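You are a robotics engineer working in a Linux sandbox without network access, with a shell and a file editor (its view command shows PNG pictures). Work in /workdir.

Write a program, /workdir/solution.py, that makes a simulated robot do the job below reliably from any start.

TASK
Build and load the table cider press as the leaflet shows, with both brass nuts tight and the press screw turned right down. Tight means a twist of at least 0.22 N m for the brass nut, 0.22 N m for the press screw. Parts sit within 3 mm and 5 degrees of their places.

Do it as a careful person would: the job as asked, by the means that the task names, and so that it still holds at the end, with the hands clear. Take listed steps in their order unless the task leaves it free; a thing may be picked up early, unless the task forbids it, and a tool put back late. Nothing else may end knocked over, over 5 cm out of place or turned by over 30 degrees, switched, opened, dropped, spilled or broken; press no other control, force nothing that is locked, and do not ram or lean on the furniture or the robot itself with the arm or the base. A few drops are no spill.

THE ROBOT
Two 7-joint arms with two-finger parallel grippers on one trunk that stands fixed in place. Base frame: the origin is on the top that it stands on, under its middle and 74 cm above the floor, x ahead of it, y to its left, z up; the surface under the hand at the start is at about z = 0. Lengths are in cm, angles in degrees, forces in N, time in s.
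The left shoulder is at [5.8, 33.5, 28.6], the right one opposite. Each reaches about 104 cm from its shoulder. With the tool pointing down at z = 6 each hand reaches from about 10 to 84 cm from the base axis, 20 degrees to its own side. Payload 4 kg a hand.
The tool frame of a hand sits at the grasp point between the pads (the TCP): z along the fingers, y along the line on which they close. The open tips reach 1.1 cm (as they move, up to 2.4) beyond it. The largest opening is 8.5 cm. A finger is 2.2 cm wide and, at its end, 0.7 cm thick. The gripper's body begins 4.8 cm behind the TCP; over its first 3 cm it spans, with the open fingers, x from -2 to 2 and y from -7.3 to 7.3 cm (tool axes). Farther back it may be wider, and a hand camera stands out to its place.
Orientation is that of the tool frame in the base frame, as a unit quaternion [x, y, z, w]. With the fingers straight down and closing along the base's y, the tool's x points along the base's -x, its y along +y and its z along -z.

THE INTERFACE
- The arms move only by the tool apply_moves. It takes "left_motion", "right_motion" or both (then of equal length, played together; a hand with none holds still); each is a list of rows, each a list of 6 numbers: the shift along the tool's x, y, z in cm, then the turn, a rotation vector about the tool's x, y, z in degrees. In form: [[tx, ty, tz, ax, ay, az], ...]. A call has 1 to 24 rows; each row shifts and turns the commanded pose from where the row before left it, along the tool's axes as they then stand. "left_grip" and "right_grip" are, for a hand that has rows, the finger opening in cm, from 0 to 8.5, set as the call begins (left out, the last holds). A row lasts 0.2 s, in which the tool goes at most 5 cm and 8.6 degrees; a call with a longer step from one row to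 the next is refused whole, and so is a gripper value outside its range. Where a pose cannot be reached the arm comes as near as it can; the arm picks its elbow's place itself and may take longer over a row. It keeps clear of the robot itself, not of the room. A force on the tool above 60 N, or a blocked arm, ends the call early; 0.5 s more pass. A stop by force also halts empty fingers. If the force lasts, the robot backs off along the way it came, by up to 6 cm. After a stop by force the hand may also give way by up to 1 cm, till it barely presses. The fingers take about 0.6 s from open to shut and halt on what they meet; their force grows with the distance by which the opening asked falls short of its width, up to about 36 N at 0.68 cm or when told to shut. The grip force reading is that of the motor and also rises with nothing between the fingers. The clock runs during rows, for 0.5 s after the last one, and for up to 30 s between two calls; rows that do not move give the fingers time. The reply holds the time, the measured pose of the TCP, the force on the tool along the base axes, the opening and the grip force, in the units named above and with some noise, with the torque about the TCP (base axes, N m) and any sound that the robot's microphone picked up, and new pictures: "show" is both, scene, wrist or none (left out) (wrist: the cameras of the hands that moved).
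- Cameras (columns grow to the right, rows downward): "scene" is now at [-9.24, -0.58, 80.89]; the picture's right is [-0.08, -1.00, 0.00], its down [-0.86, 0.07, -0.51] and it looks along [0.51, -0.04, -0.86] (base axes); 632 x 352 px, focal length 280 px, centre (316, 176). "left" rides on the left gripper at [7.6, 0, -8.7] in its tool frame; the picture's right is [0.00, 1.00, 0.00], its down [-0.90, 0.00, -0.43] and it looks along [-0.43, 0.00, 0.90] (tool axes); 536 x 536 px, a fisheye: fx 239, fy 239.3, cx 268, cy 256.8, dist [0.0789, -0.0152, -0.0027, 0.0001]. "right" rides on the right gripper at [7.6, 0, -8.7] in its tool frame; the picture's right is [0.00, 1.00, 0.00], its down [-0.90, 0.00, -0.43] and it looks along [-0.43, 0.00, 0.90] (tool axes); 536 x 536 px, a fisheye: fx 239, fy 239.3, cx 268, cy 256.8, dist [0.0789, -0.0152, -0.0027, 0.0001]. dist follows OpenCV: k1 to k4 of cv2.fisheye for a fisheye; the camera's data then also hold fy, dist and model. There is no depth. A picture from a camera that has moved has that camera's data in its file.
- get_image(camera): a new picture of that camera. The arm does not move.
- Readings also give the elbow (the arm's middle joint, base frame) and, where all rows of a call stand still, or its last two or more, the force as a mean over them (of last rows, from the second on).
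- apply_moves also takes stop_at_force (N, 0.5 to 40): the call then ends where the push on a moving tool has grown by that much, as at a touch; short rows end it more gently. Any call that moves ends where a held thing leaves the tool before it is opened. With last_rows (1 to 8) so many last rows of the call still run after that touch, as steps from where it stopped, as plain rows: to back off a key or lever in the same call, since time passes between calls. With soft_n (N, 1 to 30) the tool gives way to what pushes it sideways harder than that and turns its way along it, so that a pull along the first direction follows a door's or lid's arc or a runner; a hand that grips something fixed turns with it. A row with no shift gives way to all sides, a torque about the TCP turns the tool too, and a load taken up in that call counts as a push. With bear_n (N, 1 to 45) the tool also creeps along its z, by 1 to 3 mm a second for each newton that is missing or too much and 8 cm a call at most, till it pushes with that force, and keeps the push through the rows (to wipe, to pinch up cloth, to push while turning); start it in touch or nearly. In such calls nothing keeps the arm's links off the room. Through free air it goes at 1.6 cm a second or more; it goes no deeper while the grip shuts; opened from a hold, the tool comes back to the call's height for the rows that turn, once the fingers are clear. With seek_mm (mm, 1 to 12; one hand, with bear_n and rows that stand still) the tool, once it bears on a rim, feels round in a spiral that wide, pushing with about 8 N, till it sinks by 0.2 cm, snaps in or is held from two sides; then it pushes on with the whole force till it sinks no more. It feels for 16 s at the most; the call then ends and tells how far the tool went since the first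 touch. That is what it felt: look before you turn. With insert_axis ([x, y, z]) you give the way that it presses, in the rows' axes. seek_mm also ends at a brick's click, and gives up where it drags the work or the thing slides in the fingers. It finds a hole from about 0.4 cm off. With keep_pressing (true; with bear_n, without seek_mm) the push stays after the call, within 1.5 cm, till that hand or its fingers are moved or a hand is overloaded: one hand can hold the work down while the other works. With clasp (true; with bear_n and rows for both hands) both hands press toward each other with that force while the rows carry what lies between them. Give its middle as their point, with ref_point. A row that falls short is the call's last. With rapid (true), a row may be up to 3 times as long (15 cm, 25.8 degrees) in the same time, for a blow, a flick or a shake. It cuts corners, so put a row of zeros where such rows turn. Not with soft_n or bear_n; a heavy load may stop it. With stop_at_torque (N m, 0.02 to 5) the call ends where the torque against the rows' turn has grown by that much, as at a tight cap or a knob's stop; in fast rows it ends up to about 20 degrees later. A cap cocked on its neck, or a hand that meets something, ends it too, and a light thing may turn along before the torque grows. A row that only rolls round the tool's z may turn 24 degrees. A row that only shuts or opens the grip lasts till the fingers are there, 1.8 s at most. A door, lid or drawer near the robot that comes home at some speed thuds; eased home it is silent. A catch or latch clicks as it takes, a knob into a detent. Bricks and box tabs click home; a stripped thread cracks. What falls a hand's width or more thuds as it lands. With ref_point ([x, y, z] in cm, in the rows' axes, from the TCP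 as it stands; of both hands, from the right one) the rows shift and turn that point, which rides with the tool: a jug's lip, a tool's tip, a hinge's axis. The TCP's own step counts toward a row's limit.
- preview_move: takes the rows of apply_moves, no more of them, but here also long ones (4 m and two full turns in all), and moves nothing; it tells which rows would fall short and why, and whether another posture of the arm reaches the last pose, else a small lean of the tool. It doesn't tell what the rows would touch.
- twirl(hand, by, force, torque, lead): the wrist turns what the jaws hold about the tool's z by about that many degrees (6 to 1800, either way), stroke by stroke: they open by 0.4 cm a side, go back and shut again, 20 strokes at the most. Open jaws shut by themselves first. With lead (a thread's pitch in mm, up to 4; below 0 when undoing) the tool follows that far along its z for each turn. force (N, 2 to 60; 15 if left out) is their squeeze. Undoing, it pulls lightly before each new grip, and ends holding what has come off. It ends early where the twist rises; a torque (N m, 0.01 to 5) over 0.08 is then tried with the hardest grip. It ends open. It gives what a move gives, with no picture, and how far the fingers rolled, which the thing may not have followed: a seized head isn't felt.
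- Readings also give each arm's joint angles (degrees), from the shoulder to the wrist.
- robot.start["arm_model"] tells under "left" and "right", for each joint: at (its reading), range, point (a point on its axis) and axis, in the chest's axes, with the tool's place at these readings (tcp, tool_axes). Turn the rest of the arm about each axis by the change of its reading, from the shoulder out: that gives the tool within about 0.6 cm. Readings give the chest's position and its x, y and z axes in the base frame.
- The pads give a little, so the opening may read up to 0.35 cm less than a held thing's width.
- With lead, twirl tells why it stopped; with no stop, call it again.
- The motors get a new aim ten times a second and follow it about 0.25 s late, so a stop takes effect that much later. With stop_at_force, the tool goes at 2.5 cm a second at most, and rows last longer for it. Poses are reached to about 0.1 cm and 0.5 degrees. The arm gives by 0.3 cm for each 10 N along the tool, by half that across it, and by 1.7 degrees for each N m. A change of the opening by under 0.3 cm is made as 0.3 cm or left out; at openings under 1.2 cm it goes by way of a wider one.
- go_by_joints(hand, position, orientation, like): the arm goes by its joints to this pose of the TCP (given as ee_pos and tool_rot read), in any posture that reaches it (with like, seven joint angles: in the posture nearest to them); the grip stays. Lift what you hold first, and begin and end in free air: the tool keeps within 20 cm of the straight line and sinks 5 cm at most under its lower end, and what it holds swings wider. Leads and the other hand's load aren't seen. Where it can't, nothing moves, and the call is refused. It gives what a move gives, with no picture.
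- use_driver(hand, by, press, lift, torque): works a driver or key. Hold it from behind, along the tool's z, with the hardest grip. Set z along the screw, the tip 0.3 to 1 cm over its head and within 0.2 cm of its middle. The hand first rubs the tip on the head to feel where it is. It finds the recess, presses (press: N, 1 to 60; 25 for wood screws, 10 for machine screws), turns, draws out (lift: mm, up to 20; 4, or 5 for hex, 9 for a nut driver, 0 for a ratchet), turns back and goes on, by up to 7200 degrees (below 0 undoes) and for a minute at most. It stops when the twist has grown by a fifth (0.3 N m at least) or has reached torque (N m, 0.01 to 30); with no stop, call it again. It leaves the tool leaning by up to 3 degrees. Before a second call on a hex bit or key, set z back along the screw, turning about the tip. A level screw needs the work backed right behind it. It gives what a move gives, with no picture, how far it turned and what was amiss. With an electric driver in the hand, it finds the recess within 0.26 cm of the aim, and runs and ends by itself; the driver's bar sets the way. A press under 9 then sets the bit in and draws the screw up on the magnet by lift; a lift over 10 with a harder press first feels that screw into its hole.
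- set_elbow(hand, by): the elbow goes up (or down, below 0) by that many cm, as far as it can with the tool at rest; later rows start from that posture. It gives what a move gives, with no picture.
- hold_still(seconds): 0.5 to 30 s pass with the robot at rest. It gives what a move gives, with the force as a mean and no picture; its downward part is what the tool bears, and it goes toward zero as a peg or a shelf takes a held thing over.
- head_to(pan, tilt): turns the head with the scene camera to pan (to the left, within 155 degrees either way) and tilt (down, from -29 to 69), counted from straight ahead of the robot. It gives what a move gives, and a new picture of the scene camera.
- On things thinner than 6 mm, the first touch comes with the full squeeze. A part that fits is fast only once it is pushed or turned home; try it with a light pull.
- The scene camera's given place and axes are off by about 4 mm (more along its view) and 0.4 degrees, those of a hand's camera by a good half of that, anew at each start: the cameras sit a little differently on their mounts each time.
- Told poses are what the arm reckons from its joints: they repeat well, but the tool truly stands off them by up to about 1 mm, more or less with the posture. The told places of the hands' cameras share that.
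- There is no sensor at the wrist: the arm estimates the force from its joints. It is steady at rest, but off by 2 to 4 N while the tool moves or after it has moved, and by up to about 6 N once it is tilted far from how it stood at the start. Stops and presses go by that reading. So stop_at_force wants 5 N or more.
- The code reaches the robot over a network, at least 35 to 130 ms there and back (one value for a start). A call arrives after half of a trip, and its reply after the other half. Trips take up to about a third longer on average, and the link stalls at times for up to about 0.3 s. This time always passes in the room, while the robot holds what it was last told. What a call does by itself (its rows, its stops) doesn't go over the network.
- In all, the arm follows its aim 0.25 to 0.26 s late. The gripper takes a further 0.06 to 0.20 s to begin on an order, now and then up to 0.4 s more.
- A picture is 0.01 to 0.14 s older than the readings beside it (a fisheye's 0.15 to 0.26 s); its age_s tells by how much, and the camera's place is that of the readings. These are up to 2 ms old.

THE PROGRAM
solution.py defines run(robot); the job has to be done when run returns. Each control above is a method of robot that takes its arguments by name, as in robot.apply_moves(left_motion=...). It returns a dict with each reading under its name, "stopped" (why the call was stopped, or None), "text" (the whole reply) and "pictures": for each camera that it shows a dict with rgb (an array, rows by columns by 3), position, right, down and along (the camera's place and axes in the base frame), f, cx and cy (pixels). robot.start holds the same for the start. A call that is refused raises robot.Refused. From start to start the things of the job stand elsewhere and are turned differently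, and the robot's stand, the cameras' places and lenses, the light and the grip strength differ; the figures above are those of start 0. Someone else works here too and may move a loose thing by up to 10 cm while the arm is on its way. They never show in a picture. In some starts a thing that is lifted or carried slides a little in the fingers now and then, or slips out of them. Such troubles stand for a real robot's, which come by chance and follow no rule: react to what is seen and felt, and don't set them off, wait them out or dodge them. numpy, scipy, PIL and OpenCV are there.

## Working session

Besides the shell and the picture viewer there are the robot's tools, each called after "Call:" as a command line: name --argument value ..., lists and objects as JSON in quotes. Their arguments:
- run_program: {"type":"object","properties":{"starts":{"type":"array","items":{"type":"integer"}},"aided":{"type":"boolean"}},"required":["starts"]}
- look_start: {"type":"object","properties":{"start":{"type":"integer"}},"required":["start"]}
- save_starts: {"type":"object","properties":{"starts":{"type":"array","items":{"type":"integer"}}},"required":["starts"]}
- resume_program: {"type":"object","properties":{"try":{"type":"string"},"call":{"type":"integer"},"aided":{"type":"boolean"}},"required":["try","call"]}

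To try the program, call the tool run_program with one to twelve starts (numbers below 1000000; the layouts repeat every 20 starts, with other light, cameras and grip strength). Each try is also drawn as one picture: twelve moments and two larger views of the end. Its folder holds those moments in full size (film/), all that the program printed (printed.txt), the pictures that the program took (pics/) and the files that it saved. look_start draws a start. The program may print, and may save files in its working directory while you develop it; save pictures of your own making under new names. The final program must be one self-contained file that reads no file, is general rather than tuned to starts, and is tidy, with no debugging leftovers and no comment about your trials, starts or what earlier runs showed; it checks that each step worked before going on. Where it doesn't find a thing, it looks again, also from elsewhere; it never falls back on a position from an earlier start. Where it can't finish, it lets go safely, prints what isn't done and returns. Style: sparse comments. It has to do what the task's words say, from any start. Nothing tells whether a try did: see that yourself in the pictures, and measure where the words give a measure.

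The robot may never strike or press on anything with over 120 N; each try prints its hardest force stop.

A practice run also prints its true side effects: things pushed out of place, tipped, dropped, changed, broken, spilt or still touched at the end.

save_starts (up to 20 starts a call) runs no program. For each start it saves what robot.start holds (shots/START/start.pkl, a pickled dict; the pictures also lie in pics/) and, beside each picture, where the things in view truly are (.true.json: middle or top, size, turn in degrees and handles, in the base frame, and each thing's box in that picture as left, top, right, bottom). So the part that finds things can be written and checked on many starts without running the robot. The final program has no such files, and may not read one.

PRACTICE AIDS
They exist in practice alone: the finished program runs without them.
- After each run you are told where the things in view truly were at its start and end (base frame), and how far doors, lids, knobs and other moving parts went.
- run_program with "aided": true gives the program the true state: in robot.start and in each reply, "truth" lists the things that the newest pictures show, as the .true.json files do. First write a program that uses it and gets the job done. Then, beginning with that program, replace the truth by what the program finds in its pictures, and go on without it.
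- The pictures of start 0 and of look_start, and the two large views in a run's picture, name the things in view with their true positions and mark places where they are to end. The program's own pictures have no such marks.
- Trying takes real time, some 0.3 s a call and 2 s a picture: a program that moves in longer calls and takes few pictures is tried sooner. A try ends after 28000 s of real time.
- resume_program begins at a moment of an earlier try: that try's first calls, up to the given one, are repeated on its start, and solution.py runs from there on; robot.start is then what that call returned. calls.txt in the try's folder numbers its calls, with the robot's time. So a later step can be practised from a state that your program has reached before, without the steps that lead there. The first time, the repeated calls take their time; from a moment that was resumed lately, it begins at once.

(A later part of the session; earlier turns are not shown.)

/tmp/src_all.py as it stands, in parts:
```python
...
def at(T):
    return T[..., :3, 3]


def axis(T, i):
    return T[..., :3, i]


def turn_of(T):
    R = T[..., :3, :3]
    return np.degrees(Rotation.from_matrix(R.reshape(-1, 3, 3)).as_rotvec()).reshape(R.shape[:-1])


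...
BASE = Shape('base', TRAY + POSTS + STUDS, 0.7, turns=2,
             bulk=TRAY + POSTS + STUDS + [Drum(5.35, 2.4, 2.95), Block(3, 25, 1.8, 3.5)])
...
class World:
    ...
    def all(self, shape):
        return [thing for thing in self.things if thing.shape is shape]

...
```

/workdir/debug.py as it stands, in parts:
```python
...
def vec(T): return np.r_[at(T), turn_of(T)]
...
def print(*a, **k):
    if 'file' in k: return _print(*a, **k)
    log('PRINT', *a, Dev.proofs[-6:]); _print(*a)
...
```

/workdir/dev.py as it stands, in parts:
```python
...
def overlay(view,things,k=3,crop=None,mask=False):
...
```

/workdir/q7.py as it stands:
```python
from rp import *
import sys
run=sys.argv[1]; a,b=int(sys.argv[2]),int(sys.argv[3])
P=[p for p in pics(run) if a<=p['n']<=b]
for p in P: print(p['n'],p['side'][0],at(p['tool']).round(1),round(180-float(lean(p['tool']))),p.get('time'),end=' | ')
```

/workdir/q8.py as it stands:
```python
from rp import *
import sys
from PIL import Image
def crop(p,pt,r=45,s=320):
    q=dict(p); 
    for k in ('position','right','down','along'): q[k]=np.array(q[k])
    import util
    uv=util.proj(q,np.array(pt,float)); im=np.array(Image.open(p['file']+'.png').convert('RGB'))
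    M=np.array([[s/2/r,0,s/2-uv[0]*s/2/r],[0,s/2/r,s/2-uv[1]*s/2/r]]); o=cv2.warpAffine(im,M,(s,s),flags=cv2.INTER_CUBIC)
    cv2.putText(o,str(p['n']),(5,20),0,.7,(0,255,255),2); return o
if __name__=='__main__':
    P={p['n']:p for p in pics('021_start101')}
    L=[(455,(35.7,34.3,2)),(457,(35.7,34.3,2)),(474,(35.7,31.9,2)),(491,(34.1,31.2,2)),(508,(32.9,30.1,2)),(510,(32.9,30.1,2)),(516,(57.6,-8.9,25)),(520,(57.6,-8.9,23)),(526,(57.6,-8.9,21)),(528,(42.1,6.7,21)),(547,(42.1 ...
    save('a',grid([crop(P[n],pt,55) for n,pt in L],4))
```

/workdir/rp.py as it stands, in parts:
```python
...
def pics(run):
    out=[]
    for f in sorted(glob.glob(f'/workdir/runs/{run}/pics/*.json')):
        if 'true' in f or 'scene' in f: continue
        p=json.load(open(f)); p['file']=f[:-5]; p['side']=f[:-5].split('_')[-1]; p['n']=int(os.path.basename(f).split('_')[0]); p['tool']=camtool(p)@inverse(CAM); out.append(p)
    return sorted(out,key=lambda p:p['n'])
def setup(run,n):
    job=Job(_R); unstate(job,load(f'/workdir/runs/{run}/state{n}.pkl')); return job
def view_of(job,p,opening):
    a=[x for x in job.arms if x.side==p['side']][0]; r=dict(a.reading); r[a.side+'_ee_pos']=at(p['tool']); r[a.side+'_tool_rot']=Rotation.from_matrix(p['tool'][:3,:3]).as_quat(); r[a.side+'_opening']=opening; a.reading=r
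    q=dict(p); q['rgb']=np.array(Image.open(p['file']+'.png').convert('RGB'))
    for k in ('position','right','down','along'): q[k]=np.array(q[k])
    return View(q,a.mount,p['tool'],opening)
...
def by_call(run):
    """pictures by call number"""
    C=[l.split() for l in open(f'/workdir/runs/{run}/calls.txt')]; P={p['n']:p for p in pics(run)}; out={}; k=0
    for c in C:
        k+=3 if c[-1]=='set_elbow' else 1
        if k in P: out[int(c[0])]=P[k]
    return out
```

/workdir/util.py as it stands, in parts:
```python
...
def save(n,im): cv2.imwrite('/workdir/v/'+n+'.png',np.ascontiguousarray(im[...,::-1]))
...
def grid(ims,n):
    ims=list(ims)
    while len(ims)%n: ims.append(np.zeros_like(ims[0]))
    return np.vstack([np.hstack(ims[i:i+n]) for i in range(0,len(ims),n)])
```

View /workdir/v/a.png

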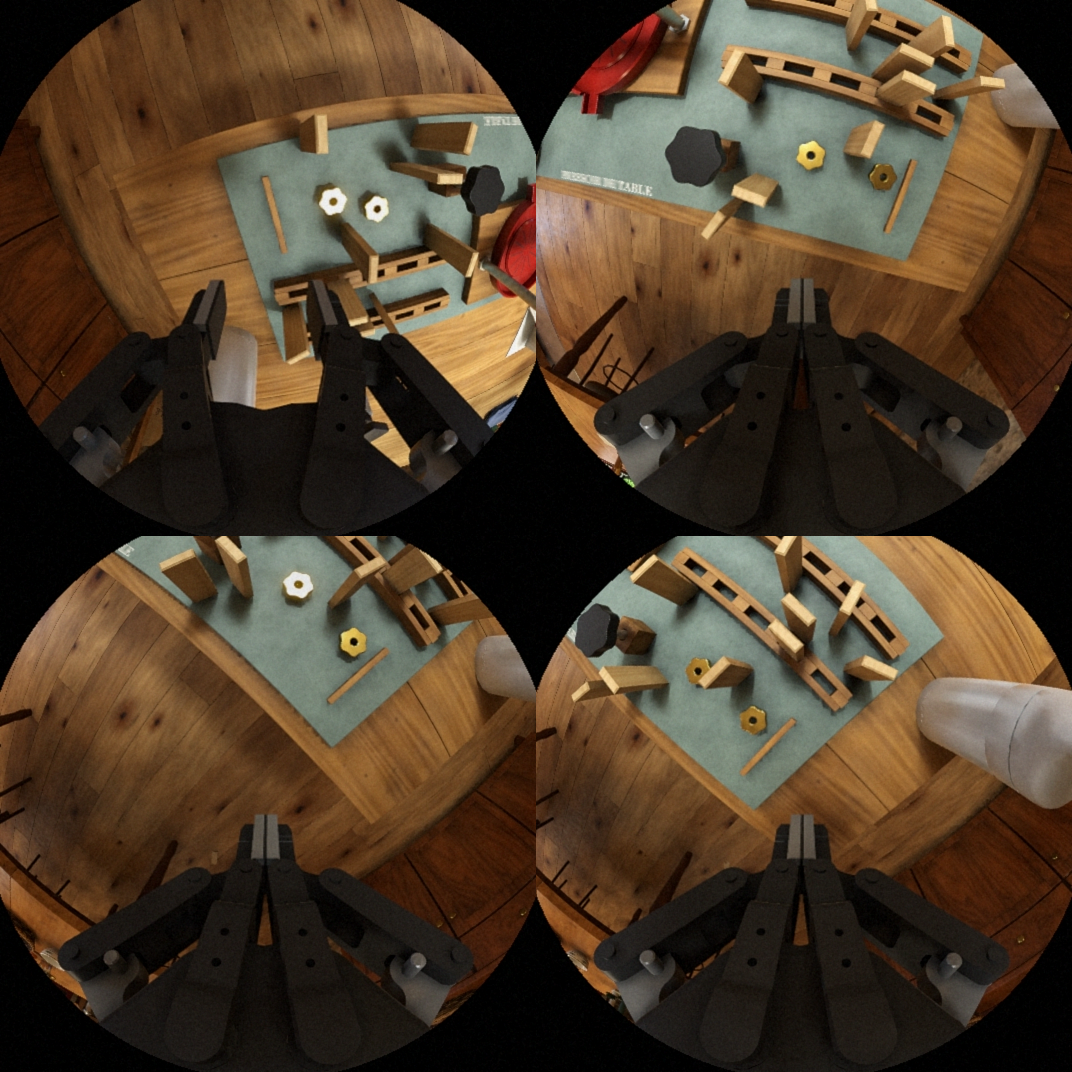

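```bash
cd /workdir; for r in 86 106; do echo == $r; grep -v "set_elbow" runs/022_start$r/log.txt | cut -c1-330 | sed -n '/SURVEY/,/BRING beam/p' | grep -i "nut"; grep -v "set_elbow" runs/022_start$r/log.txt | cut -c1-300 | sed -n '/NUTS/,$p' | head -60; done
```

```text
== 86
[38 80] SURVEY [array([ 0.24,  0.26,  0.51, -0.33, -0.13, -0.08]), array([-0.03,  0.09,  0.08, -0.24,  0.06,  0.03])] missing ['brass nut'] 
      brass nut [23.8 24.5  2.1] 0.85  
      brass nut [42.5 26.4  0.9] 0.31 180 
[96 210] NUTS
[96 210] BRING brass nut
[96 210]  plan right 1.45 [23.81 24.46  2.08] w 2.93 tilt 0.0 0.0 to [35.19 -0.24 20.78] 
[98 217]  confirm [-0.    0.14  0.  ] [('s nut', 0.78), ('s nut', 0.81), ('s nut', 0.77), ('s nut', 0.53), ('s nut', 0.57), ('ollar', None), ('ollar', 0.05), ('stave', 0.88), ('stave', 0.73), ('stave', 0.85), ('stave', 0.9)] 
[98 217]  plan right 0.81 [23.81 24.59  2.08] w 2.93 tilt 0.0 0.0 to [35.19 -0.24 20.78] 
[101 221]  confirm [ 0.08 -0.03  0.  ] [('s nut', 0.78), ('s nut', 0.81), ('s nut', 0.79), ('s nut', 0.51), ('s nut', 0.37), ('ollar', None), ('ollar', 0.04), ('stave', 0.76), ('stave', 0.72), ('stave', 0.85), ('stave', 0.81)] 
[105 228]  picked 2.91
[107 232]  sight hold [-0.  0.  0.] [0. 0. 0.] seat [-0.19 -0.08  0.  ] [0.8, 0.67, 0.03, 0.17, 0.25, 0.76] 
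[110 236]  sight hold [ 0. -0. -0.] [0. 0. 0.] seat [-0.01 -0.01 -0.  ] [0.68, 0.48, 0.08, 0.26, 0.27, 0.8] 
[113 241]    call apply_moves {'stop_at_force': 6.5} [34.99 -0.32 22.61] F [-0.3, 0.4, 1.0] T [-0.29, -0.03, -0.06] o 2.91 j7 -96.0 stopped in row 8 (right hand): the force on the tool changed by as muc []
[113 241]  release at [ 0.02 -0.02  0.04] F [-0.3, 0.4, 1.0]
[116 244]  seated [0.01 0.01 0.  ] [('s nut', 0.73)] 
[116 244] BRING brass nut
[116 244]  plan left 30.38 [42.52 26.43  0.89] w 3.2 tilt 45.0 44.83 to [ 56.75 -28.03   2.69] SPOT
[121 257]  confirm [-0.21 -0.05 -0.01] [('s nut', 0.21), ('s nut', 0.29), ('s nut', 0.33), ('s nut', 0.26), ('s nut', 0.21), ('ollar', 0.4), ('ollar', None), ('stave', 0.8), ('stave', 0.41)] 
[121 257]  plan left 29.8 [42.31 26.38  0.88] w 3.2 tilt 45.0 45.0 to [ 56.75 -28.03   2.69] SPOT
[123 262] PRINT Trying again: the brass nut is not where it was [('s nut', 0.3), ('s nut', 0.21), ('s nut', 0.28), ('s nut', 0.24), ('ollar', 0.18), ('ollar', 0.49)]
[131 275] REVIEW (array([42.31, 26.38]), 22) missing [] foot ring [ 57.3 -27.5   2.3] 0.65 ; top hoop [ 79.1 -26.3   2.2] 0.73 ; pulp bag [ 68.6 -13.5   5.2] 0.54 ; pressing plate [ 66.2 -46.6   3.1] 0.56 ; stave [ 6.9 14.6  6.2] 0.80 ; stave [32.1 29.   6.2] 0.68 ; stave [17.  27.   6.2] 0.67 ; sta
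[131 275] BRING brass nut
[131 275]  plan left 4.54 [64.06  8.22  2.03] w 2.93 tilt 36.78 46.8 to [ 50.39 -16.04  20.78] 
[134 287] PRINT Trying again: the brass nut is not where it was [('s nut', 0.03), ('s nut', 0.09)]
[142 299] REVIEW (array([64.06,  8.22]), 22) missing ['brass nut'] foot ring [ 57.3 -27.5   2.3] 0.65 ; top hoop [ 79.1 -26.3   2.2] 0.73 ; pulp bag [ 68.3 -13.6   5.2] 0.54 ; pressing plate [ 66.2 -46.6   3.1] 0.56 ; stave [ 6.9 14.6  6.2] 0.80 ; stave [32.1 29.   6.2] 0.68 ; stave [17.  27.   6.2]
[142 299] BRING brass nut
[142 299]  plan left 23.07 [43.07 26.79  1.49] w 3.2 tilt 12.0 12.0 to [48.35 10.18  2.69] SPOT
[144 311]  confirm [-0.58 -0.35  0.04] [('s nut', 0.51), ('s nut', 0.59), ('s nut', 0.51), ('s nut', 0.6), ('s nut', 0.53), ('ollar', 0.24), ('ollar', 0.38), ('stave', 0.9), ('stave', 0.88)] 
[144 311]  plan left 6.49 [42.49 26.44  1.53] w 2.93 tilt 52.33 48.24 to [ 50.24 -16.04  20.78] 
[146 315]  confirm [ 0.08 -0.   -0.03] [('s nut', 0.55), ('s nut', 0.61), ('s nut', 0.6), ('s nut', 0.48), ('s nut', 0.47), ('ollar', 0.32), ('ollar', 0.12), ('stave', 0.9), ('stave', 0.78)] 
[150 322]  picked 3.0
[153 330]  sight hold [ 0. -0. -0.] [ 0. -0.  0.] seat [ 0.04  0.08 -0.  ] [0.07, 0.07, 0.1, 0.11, 0.06, 0.1, 0.08, 0.09, 0.08, 0.06, 0.04, 0.06, 0.05, 0.07, 0.07, 0.07, 0.04, 0.06, 0.09, 0.03, 0.04, 0.1, 0.09, None] 
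[156 334]  sight hold [-0. -0.  0.] [-0. -0.  0.] seat [0.02 0.01 0.  ] [0.09, 0.15, 0.13, 0.11, 0.09, 0.09, 0.12, 0.09, 0.08, 0.08, 0.07, 0.07, 0.09, 0.07, 0.08, 0.04, 0.04, 0.08, 0.09, 0.03, 0.02, 0.15, 0.18, None] 
[159 338]    call apply_moves {'stop_at_force': 6.5} [ 49.76 -13.72  23.47] F [-1.0, 0.9, 0.8] T [0.06, -0.17, 0.16] o 3.0 j7 97.2 stopped in row 5 (left hand): the force on the tool changed by as much []
[160 339]    call apply_moves {'stop_at_force': 6.5} [ 49.76 -13.7   23.47] F [-1.9, 1.1, 0.2] T [-0.06, -0.19, 0.26] o 3.0 j7 97.2 stopped in row 4 (left hand): the force on the tool changed by as much []
[162 341]  sight hold [-0.  0.  0.] [ 0. -0.  0.] seat [-0.    0.01 -0.  ] [0.07, 0.11, 0.08, 0.07, 0.07, 0.08, 0.1, 0.08, 0.07, 0.11, 0.03, 0.05, 0.06, 0.04, 0.07, 0.04, 0.03, 0.05, 0.1, 0.03, 0.02, 0.15, 0.11, None] 
[165 345]    call apply_moves {'stop_at_force': 6.5} [ 49.81 -13.67  23.47] F [-0.5, 0.6, 0.9] T [0.04, -0.08, 0.14] o 3.0 j7 97.9 stopped in row 5 (left hand): the force on the tool changed by as much []
[166 347]    call apply_moves {'stop_at_force': 6.5} [ 49.82 -13.67  23.47] F [-0.3, 1.1, 1.0] T [-0.08, -0.1, 0.12] o 3.0 j7 98.0 stopped in row 4 (left hand): the force on the tool changed by as much []
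[167 364]    call apply_moves {'bear_n': 8, 'seek_mm': 1.5} [ 49.74 -13.56  23.43] F [-0.5, -0.9, 5.9] T [-0.25, -0.18, 0.16] o 3.0 j7 97.5  ['the left tool went since the first touch: [-0.11, 0.11, -0.03]']
[168 365]    call apply_moves {'stop_at_force': 6.5} [ 49.75 -13.5   23.45] F [-1.4, 1.6, 0.4] T [-0.06, -0.19, 0.25] o 3.0 j7 96.8 stopped in row 4 (left hand): the force on the tool changed by as much []
[169 371]    call apply_moves {'bear_n': 8, 'seek_mm': 4} [ 49.35 -13.95  22.87] F [-0.8, 1.9, 0.8] T [-0.1, -0.06, 0.18] o 3.0 j7 98.4 stopped in row 4 (left hand): it sank and bears again, or is held from ['the left tool went since the first touch: [-0.39, -0.43, -0.61]']
[170 372]    call apply_moves {'stop_at_force': 6.5} [ 49.35 -13.94  22.86] F [-1.3, 1.5, 0.9] T [-0.02, -0.04, 0.16] o 3.0 j7 99.1 stopped in row 3 (left hand): the force on the tool changed by as much []
[170 372]  release at [-0.41 -0.28  0.84] F [-1.3, 1.5, 0.9]
[171 374]    call apply_moves {'left_grip': 4.73} [ 49.36 -13.94  22.84] F [-1.2, 1.5, -0.5] T [-0.15, -0.12, 0.26] o 4.79 j7 98.5  ['heard: thud']
[177 383]  track brass nut [  50.54  -15.95   18.02   -0.     -0.   -139.45] moved [ 0.24 -0.   -1.88] score 0.2 base [ 42.52  -8.17   1.2    0.     0.   135.03]
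[177 383] PRINT Trying again: the brass nut is not in its place [('s nut', 0.16), ('s nut', 0.16), ('s nut', 0.2), ('s nut', 0.17)]
[187 404] REVIEW (array([ 50.3 , -15.95]), 22) missing ['brass nut'] foot ring [ 57.3 -27.8   2.3] 0.65 ; top hoop [ 79.1 -26.3   2.2] 0.73 ; pulp bag [ 68.3 -13.5   5.2] 0.54 ; pressing plate [ 66.2 -46.6   3.1] 0.56 ; stave [ 6.9 14.6  6.2] 0.80 ; stave [32.2 29.1  6.2] 0.68 ; stave [17.  27.   6.
[187 404] BRING brass nut
[187 404]  plan
[187 404] FREE brass nut
[226 482] REVIEW (array([48, -2]), 58) missing ['brass nut'] foot ring [ 57.4 -27.6   2.3] 0.65 ; top hoop [ 79.3 -26.3   2.2] 0.73 ; pulp bag [ 68.5 -13.4   5.2] 0.54 ; pressing plate [ 66.3 -46.5   3.1] 0.56 ; stave [ 7.  14.8  6.2] 0.80 ; stave [32.3 29.   6.2] 0.68 ; stave [17.2 27.1  6.2] 0.67 
[226 482] PRINT Trying again: no way to take the brass nut where it was [('s nut', 0.14), ('s nut', 0.18), ('s nut', 0.15), ('s nut', 0.07), ('s nut', 0.15), ('s nut', 0.13)]
[226 482] BRING brass nut
[226 482]  plan
[226 482] FREE brass nut
[264 581] REVIEW (array([48, -2]), 58) missing ['brass nut'] foot ring [ 57.4 -27.6   2.3] 0.65 ; top hoop [ 79.2 -26.3   2.2] 0.73 ; pulp bag [ 68.3 -13.5   5.2] 0.54 ; pressing plate [ 66.3 -46.5   3.1] 0.56 ; stave [ 6.9 14.6  6.2] 0.80 ; stave [32.2 29.   6.2] 0.68 ; stave [17.  26.9  6.2] 0.67 
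[264 581] PRINT Trying again: no way to take the brass nut where it was [('s nut', 0.08), ('s nut', 0.23), ('s nut', 0.19), ('s nut', 0.15), ('s nut', 0.2), ('s nut', 0.1)]
[264 581] BRING brass nut
[264 581]  plan
[264 581] FREE brass nut
[303 665]  track base [ 42.89  -8.23   1.2    0.    -0.   134.19] moved [ 0.24 -0.12  0.  ] score 0.44 base [ 42.89  -8.23   1.2    0.    -0.   134.19]
[303 665] REVIEW (array([48, -2]), 58) missing ['brass nut'] foot ring [ 57.5 -27.7   2.3] 0.65 ; top hoop [ 79.1 -26.3   2.2] 0.73 ; pulp bag [ 68.4 -13.4   5.2] 0.54 ; pressing plate [ 66.3 -46.6   3.2] 0.56 ; stave [ 7.1 14.8  6.2] 0.80 ; stave [32.4 29.1  6.2] 0.68 ; stave [17.4 27.1  6.2] 0.67 
[303 665] PRINT Trying again: no way to take the brass nut where it was [('s nut', 0.28), ('s nut', 0.26), ('ollar', 0.03), ('ollar', 0.04), ('s nut', 0.12), ('s nut', 0.07)]
== 106
[39 86] SURVEY [array([-0.05,  0.01,  0.21, -0.12, -0.12, -0.05]), array([-0.14, -0.08,  0.04,  0.02,  0.06,  0.04])] missing ['brass nut'] 
      brass nut [24.  24.5  2.1] 0.77  
      brass nut [42.8 26.4  1.6] 0.42 87 
[97 220] NUTS
[97 220] BRING brass nut
[97 220]  plan right 0.98 [23.97 24.54  2.08] w 2.93 tilt 0.0 0.0 to [34.89 -0.23 20.78] 
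[99 225]  confirm [-0.27  0.05  0.05] [('s nut', 0.75), ('s nut', 0.83), ('s nut', 0.76), ('s nut', 0.5), ('ollar', None), ('ollar', 0.03), ('stave', 0.83), ('stave', 0.82), ('stave', 0.83), ('stave', 0.89)] 
[99 225]  plan right 0.9 [23.7  24.59  2.13] w 2.93 tilt 0.48 3.22 to [ 50.41 -15.82  20.78] 
[101 228]  confirm [ 0.07 -0.02 -0.01] [('s nut', 0.74), ('s nut', 0.74), ('s nut', 0.72), ('s nut', 0.46), ('s nut', 0.39), ('ollar', None), ('ollar', 0.03), ('stave', 0.8), ('stave', 0.79), ('stave', 0.84), ('stave', 0.81)] 
[105 236]  picked 2.94
[106 237]    call apply_moves {} [23.75 24.63 15.42] F [0.2, -0.1, 0.2] T [0.06, 0.04, 0.1] o 0.0 j7 -93.9 stopped in row 4 (right hand): the held thing left the tool; the comma []
[106 237] PRINT Trying again: the brass nut slipped out [('ollar', None), ('ollar', 0.03), ('stave', 0.8), ('stave', 0.79), ('stave', 0.84), ('stave', 0.81)]
[115 254] REVIEW (array([23.77, 24.63]), 22) missing [] foot ring [ 57.2 -27.4   2.3] 0.76 ; top hoop [ 79.1 -26.    2.2] 0.84 ; pulp bag [ 68.4 -13.2   5.2] 0.67 ; pressing plate [ 66.4 -46.3   3.1] 0.65 ; stave [ 6.9 14.6  6.2] 0.76 ; stave [32.1 29.2  6.2] 0.67 ; stave [43.6 20.4  6.4] 0.55 0; st
[115 254] BRING brass nut
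[115 254]  plan right 1.24 [23.29 25.33  2.08] w 2.93 tilt 0.0 0.0 to [34.89 -0.23 20.78] 
[117 268]  confirm [0.01 0.   0.  ] [('s nut', 0.78), ('s nut', 0.79), ('s nut', 0.78), ('s nut', 0.52), ('s nut', 0.54), ('ollar', None), ('ollar', 0.02), ('stave', 0.87), ('stave', 0.63), ('stave', 0.76), ('stave', 0.84), ('stave', 0.89)] 
[117 268]  plan right 0.82 [23.3  25.33  2.08] w 2.93 tilt 0.0 0.0 to [34.89 -0.23 20.78] 
[119 271]  confirm [-0.01  0.01  0.  ] [('s nut', 0.39), ('s nut', 0.41), ('s nut', 0.39), ('s nut', 0.26), ('s nut', 0.26), ('ollar', None), ('ollar', 0.02), ('stave', 0.86), ('stave', 0.63), ('stave', 0.76), ('stave', 0.84), ('stave', 0.8)] 
[123 278] PRINT Trying again: the jaws miss the brass nut [('ollar', 0.02), ('stave', 0.86), ('stave', 0.63), ('stave', 0.76), ('stave', 0.84), ('stave', 0.8)]
[131 292] REVIEW (array([23.28, 25.34]), 22) missing [] foot ring [ 57.2 -27.4   2.3] 0.76 ; top hoop [ 79.1 -26.    2.2] 0.84 ; pulp bag [ 68.4 -13.2   5.2] 0.67 ; pressing plate [ 66.4 -46.3   3.1] 0.65 ; stave [ 6.9 14.6  6.2] 0.76 ; stave [32.1 29.2  6.2] 0.67 ; stave [43.6 20.4  6.3] 0.55 0; st
[131 292] BRING brass nut
[131 292]  plan right 0.99 [26.32 18.8   2.08] w 2.93 tilt 0.0 0.0 to [ 50.41 -15.82  20.78] 
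[133 297]  confirm [ 0.02 -0.01 -0.  ] [('s nut', 0.7), ('s nut', 0.7), ('s nut', 0.69), ('s nut', 0.32), ('ollar', None), ('ollar', 0.02), ('stave', 0.86), ('stave', 0.76), ('stave', 0.93), ('stave', 0.79), ('stave', 0.84), ('screw', 0.66)] 
[133 297]  plan right 0.8 [26.34 18.79  2.08] w 2.93 tilt 0.0 0.0 to [ 50.41 -15.82  20.78] 
[135 301]  confirm [ 0.03 -0.01 -0.  ] [('s nut', 0.84), ('s nut', 0.85), ('s nut', 0.84), ('s nut', 0.58), ('s nut', 0.41), ('ollar', None), ('ollar', 0.03), ('stave', 0.72), ('stave', 0.76), ('stave', 0.93), ('stave', 0.79), ('stave', 0.82), ('screw', 0.61)] 
[139 308]  picked 2.94
[141 314]  sight hold [-0.  0. -0.] [-0. -0.  0.] seat [0.06 0.03 0.  ] [0.79, 0.64, 0.07, 0.25, 0.32, 0.68] 
[144 317]  sight hold [ 0.  0. -0.] [0. 0. 0.] seat [-0.02 -0.03  0.  ] [0.7, 0.43, 0.08, 0.27, 0.26, 0.7] 
[147 322]    call apply_moves {'stop_at_force': 6.5} [ 50.44 -15.84  22.71] F [0.7, -1.2, 2.9] T [0.21, -0.08, 0.08] o 2.94 j7 -26.4 stopped in row 8 (right hand): the force on the tool changed by as muc []
[147 322]  release at [ 0.03 -0.03  0.05] F [0.7, -1.2, 2.9]
[150 326]  seated [-0.   -0.05  0.  ] [('s nut', 0.81)] 
[150 326] BRING brass nut
[150 326]  plan left 7.03 [42.5  26.51  1.51] w 2.93 tilt 50.47 45.39 to [34.89 -0.28 20.78] 
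[154 334]  confirm [ 0.31 -0.03  0.13] [('s nut', 0.4), ('s nut', 0.47), ('s nut', 0.35), ('s nut', 0.37), ('s nut', 0.25), ('ollar', 0.39), ('ollar', 0.14), ('stave', 0.82), ('stave', 0.39)] 
[154 334]  plan left 6.52 [42.8  26.48  1.64] w 2.93 tilt 50.67 45.74 to [34.89 -0.28 20.78] 
[157 340]  confirm [-0.01 -0.06 -0.13] [('s nut', 0.46), ('s nut', 0.51), ('s nut', 0.21), ('s nut', 0.38), ('s nut', 0.21), ('ollar', 0.6), ('ollar', 0.14), ('stave', 0.77), ('stave', 0.39)] 
[161 348]  picked 2.94
[163 354]  sight hold [-0. -0. -0.] [ 0. -0.  0.] seat [ 0.2  -0.01 -0.  ] [0.23, 0.23, 0.19, 0.15, 0.15, 0.23, 0.17, 0.23, 0.2, 0.16, 0.07, 0.11, 0.07, 0.1, 0.08, 0.04, 0.04, 0.09, 0.08, 0.03, 0.04, 0.42, 0.34, 0.69] 
[166 358]  sight hold [-0.  0.  0.] [-0.  0. -0.] seat [ 0.03 -0.06 -0.  ] [0.08, 0.1, 0.07, 0.06, 0.07, 0.08, 0.08, 0.09, 0.1, 0.06, 0.05, 0.04, 0.04, 0.05, 0.04, 0.02, 0.03, 0.04, 0.06, 0.02, 0.03, 0.19, 0.14, 0.69] 
[169 362]    call apply_moves {'stop_at_force': 6.5} [33.43  0.45 23.75] F [-3.0, -1.3, 0.1] T [0.21, -0.3, 0.33] o 2.94 j7 -122.9 stopped in row 3 (left hand): the force on the tool changed by as much []
[171 364]  sight hold [-0. -0. -0.] [0. 0. 0.] seat [-0.02 -0.   -0.  ] [0.09, 0.06, 0.06, 0.06, 0.07, 0.1, 0.09, 0.08, 0.07, 0.07, 0.05, 0.04, 0.05, 0.05, 0.05, 0.04, 0.01, 0.04, 0.04, 0.03, 0.04, 0.12, 0.13, 0.66] 
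[174 367]    call apply_moves {'stop_at_force': 6.5} [33.38  0.5  23.77] F [-2.3, -1.0, 1.1] T [0.17, -0.2, 0.29] o 2.94 j7 -123.2 stopped in row 4 (left hand): the force on the tool changed by as much []
[175 368]    call apply_moves {'stop_at_force': 6.5} [33.4   0.46 23.79] F [-1.8, -1.9, 0.3] T [0.17, -0.26, 0.26] o 2.94 j7 -121.8 stopped in row 3 (left hand): the force on the tool changed by as much []
[176 386]    call apply_moves {'bear_n': 8, 'seek_mm': 1.5} [33.37  0.49 23.75] F [-3.1, -2.2, 6.7] T [-0.04, -0.21, 0.08] o 2.91 j7 -124.1  ['the left tool went since the first touch: [-0.04, 0.04, -0.03]']
[177 387]    call apply_moves {'stop_at_force': 6.5} [33.38  0.54 23.74] F [-1.4, -0.5, 0.7] T [0.06, -0.08, 0.05] o 2.94 j7 -123.4 stopped in row 3 (left hand): the force on the tool changed by as much []
[178 397]    call apply_moves {'bear_n': 8, 'seek_mm': 4} [33.01  0.27 22.24] F [-2.7, -0.4, -0.4] T [0.14, -0.29, 0.26] o 2.91 j7 -130.1 stopped in row 4 (left hand): it sank and bears again, or is held from ['the left tool went since the first touch: [-0.4, -0.34, -1.47]']
[179 398]  release at [-0.34 -0.23 -0.09] F [-2.7, -0.3, -0.3]
[186 409]  seated [-0.05  0.01  0.  ] [('s nut', 0.3), ('s nut', 0.54)] 
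[186 409] TIGHTEN brass nut [ 50.64 -15.96  19.9   -0.     0.   -14.67]
[191 423]  track brass nut [ 50.48 -15.79  19.92  -0.     0.   -14.69] moved [-0.16  0.18  0.02] score 0.69 base [ 42.87  -8.13   1.2    0.     0.   134.95]
[196 431] TIGHTEN brass nut [ 34.8   -0.19  19.9   -0.     0.   -15.16]
[200 442]  track brass nut [ 34.89  -0.29  19.96  -0.     0.   -15.49] moved [ 0.09 -0.1   0.06] score 0.67 base [ 42.63  -7.98   1.2    0.     0.   135.  ]
[205 451] END
```

```bash
cd /workdir; cat dev.py | head -60; ls runs/022_start86/*.pkl runs/022_start106/*.pkl; cat > s3.py <<'EOF'
from rp import *
from q8 import crop
from PIL import Image
ims=[]
for run,n,calls in (('022_start86',150,(144,146,153,156,162,173)),('022_start106',161,(154,157,163,166,171,181))):
    B=by_call(run)
    print(sorted(B)[-40:][:0], [c for c in B if calls[0]-1<=c<=calls[-1]+5])
    for c in calls:
        if c not in B: continue
        im=np.array(Image.open(B[c]['file']+'.png').convert('RGB'))
        o=cv2.resize(im[190:370,178:358],(360,360),interpolation=cv2.INTER_CUBIC); cv2.putText(o,str(c),(5,20),0,.7,(0,255,255),2); ims.append(o)
save('a',grid(ims,3))
EOF
OMP_NUM_THREADS=1 python3 s3.py
```

```text
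import glob,pickle,time,os
src=''.join(open(f).read() for f in sorted(glob.glob('/workdir/src/*.py')))
exec(compile(src,'/tmp/src_all.py','exec')); open('/tmp/src_all.py','w').write(src)
from util import load,save,grid
np.set_printoptions(precision=2,suppress=True,linewidth=200)
def survey(k):
    S=load(glob.glob(f'/workdir/runs/0*_start{k}/survey.pkl')[0]); M={'left':np.zeros(6),'right':np.zeros(6)}
    V=[View(v[1],M[v[0]],v[2],v[3]) for v in S['views']]; T=S['start']['truth']
    w=[t for t in T if t['name']=='washer'][0]['centre']
    return S,V,M,T,np.array([w[0]+17.68,w[1]-41.68,1.2])
def overlay(view,things,k=3,crop=None,mask=False):
    im=view.rgb.copy()
    if mask: im[view.clear==0]+=(0,0,70)
    im=cv2.resize(im.clip(0,255).astype('u1'),None,fx=k,fy=k,interpolation=cv2.INTER_CUBIC); so=Solids(things)
    for t in things:
        if not hasattr(t.shape,'edges') or t.shape is MAT: continue
        for u in view.open_edges(t,so)[1]: cv2.circle(im,(int(round((u[0]+.5)*k-.5)),int(round((u[1]+.5)*k-.5))),1,(0,255,0),-1)
    if crop is not None:
        c=(view.project(np.array(crop[0],float))*k).astype(int); h=crop[1]//2; im=np.pad(im,((2000,2000),(2000,2000),(0,0)))[c[1]-h+2000:c[1]+h+2000,c[0]-h+2000:c[0]+h+2000]
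    return im
def restore(k):
    M0,L=pickle.load(open(f'/tmp/w{k}.pkl','rb')); S,V,M,T,C=survey(k)
    for s in M: M[s][:]=M0[s]
    W=World([np.array([5.8,33.5,28.6]),np.array([5.8,-33.5,28.6])]); names={s.name:s for s in FIXTURES+PARTS+(MAT,)}
    for n,Tm,fl,tr in L:
        if isinstance(n,str): t=Thing(names[n],Tm)
        else: o=Obstacle([Block(.1,.1,-1,0)]); o.bulk=n; t=Thing(o,Tm)
        t.flat=fl; t.trust=tr; W.things.append(t)
    return W,V,S,T,C
runs/022_start106/state105.pkl
runs/022_start106/state115.pkl
runs/022_start106/state131.pkl
runs/022_start106/state139.pkl
runs/022_start106/state150.pkl
runs/022_start106/state161.pkl
runs/022_start106/state186.pkl
runs/022_start106/state196.pkl
runs/022_start106/state205.pkl
runs/022_start106/state39.pkl
runs/022_start106/state47.pkl
runs/022_start106/state58.pkl
runs/022_start106/state66.pkl
runs/022_start106/state77.pkl
runs/022_start106/state85.pkl
runs/022_start106/state97.pkl
runs/022_start86/final.pkl
runs/022_start86/state105.pkl
runs/022_start86/state116.pkl
runs/022_start86/state131.pkl
runs/022_start86/state142.pkl
runs/022_start86/state150.pkl
runs/022_start86/state187.pkl
runs/022_start86/state226.pkl
runs/022_start86/state264.pkl
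runs/022_start86/state303.pkl
runs/022_start86/state343.pkl
runs/022_start86/state38.pkl
runs/022_start86/state382.pkl
runs/022_start86/state421.pkl
runs/022_start86/state46.pkl
runs/022_start86/state460.pkl
runs/022_start86/state499.pkl
runs/022_start86/state537.pkl
runs/022_start86/state57.pkl
runs/022_start86/state576.pkl
runs/022_start86/state615.pkl
runs/022_start86/state625.pkl
runs/022_start86/state635.pkl
runs/022_start86/state645.pkl
runs/022_start86/state65.pkl
runs/022_start86/state683.pkl
runs/022_start86/state720.pkl
runs/022_start86/state76.pkl
runs/022_start86/state761.pkl
runs/022_start86/state801.pkl
runs/022_start86/state84.pkl
runs/022_start86/state844.pkl
runs/022_start86/state96.pkl
[] [143, 145, 148, 151, 152, 154, 156, 158, 161, 163, 171, 174]
[] [153, 160, 164, 170, 175, 178, 185]
```

View /workdir/v/a.png

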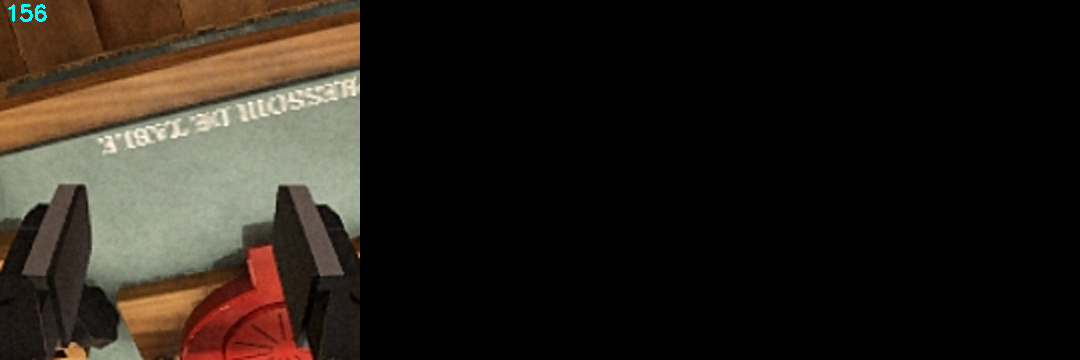

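```bash
cd /workdir; OMP_NUM_THREADS=1 python3 q7.py 022_start86 150 215; echo; OMP_NUM_THREADS=1 python3 q7.py 022_start106 160 225
```

```text
151 l [42.9 27.6  7.5] 45 None | 153 l [36.7 35.  22.3] 0 None | 155 l [25.9 28.3 22.3] 0 None | 157 l [32.7 17.5 22.3] 0 None | 160 l [43.5 24.2 22.2] 0 None | 163 l [58.8  2.  15.4] 37 None | 166 l [54.6 -4.2 22.3] 0 None | 168 l [48.9  7.4 22.2] 0 None | 170 l [60.5 12.9 22.4] 0 None | 172 l [65.9  8.8 22.3] 0 None | 175 l [37.8 22.6 15.2] 12 None | 177 l [43.2 27.7  8.6] 52 None | 185 l [ 49.9 -13.8  27. ] 49 None | 188 l [ 49.7 -13.7  24.4] 48 None | 194 l [ 49.6 -13.7  24.4] 48 None | 207 l [ 49.2 -14.   27.8] 49 None | 209 l [51.3 -4.6 35.2] 0 None | 211 l [ 41.5 -14.4  35.2] 0 None | 214 l [ 34.8 -13.7  22.3] 0 None | 
161 r [20.3 15.3 15.9] 0 None | 164 r [26.5 18.8  8.9] 0 None | 170 r [ 50.6 -15.9  27.3] 0 None | 174 r [ 50.5 -15.8  25. ] 0 None | 180 r [ 50.4 -15.9  27.7] 0 None | 185 l [36.7 25.7 18.5] 51 None | 188 l [44.4 26.9  8.5] 51 None | 195 l [33.3  0.5 27.1] 45 None | 198 l [33.4  0.5 24.6] 46 None | 203 l [33.4  0.4 24.7] 45 None | 215 l [33.   0.2 27.2] 47 None | 217 l [ 26.5 -11.9  35.2] 0 None | 220 l [36.3 -1.9 35.2] 0 None | 223 r [ 50.6 -16.   26.6] 0 None | 225 r [ 50.7 -15.8  26.6] 0 None | 
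```

```bash
cd /workdir; cat > s3.py <<'EOF'
from rp import *
from PIL import Image
ims=[]
for run,n,ns,op in (('022_start86',150,(185,188,194),3.0),('022_start106',161,(195,198,203),2.94)):
    job=setup(run,n); P={p['n']:p for p in pics(run)}; W=job.world
    for c in ns:
        v=view_of(job,P[c],op); nut=job.arm.load
        print(vec(nut.local) if 0 else np.r_[at(nut.local),turn_of(nut.local)], axis(nut.local,2))
        ims.append(overlay(v,[nut,W.all(BASE)[0]],3,(nut.middle,480)))
save('a',grid(ims,3))
EOF
OMP_NUM_THREADS=1 python3 s3.py
```

```text
[ -0.07  -0.53   3.1  126.31  72.92  56.54] [ 0.75  0.   -0.67]
[ -0.07  -0.53   3.1  126.31  72.92  56.54] [ 0.75  0.   -0.67]
[ -0.07  -0.53   3.1  126.31  72.92  56.54] [ 0.75  0.   -0.67]
[  -0.25    0.36    2.89 -165.84   -0.    -69.97] [ 0.72  0.   -0.7 ]
[  -0.25    0.36    2.89 -165.84   -0.    -69.97] [ 0.72  0.   -0.7 ]
[  -0.25    0.36    2.89 -165.84   -0.    -69.97] [ 0.72  0.   -0.7 ]
```

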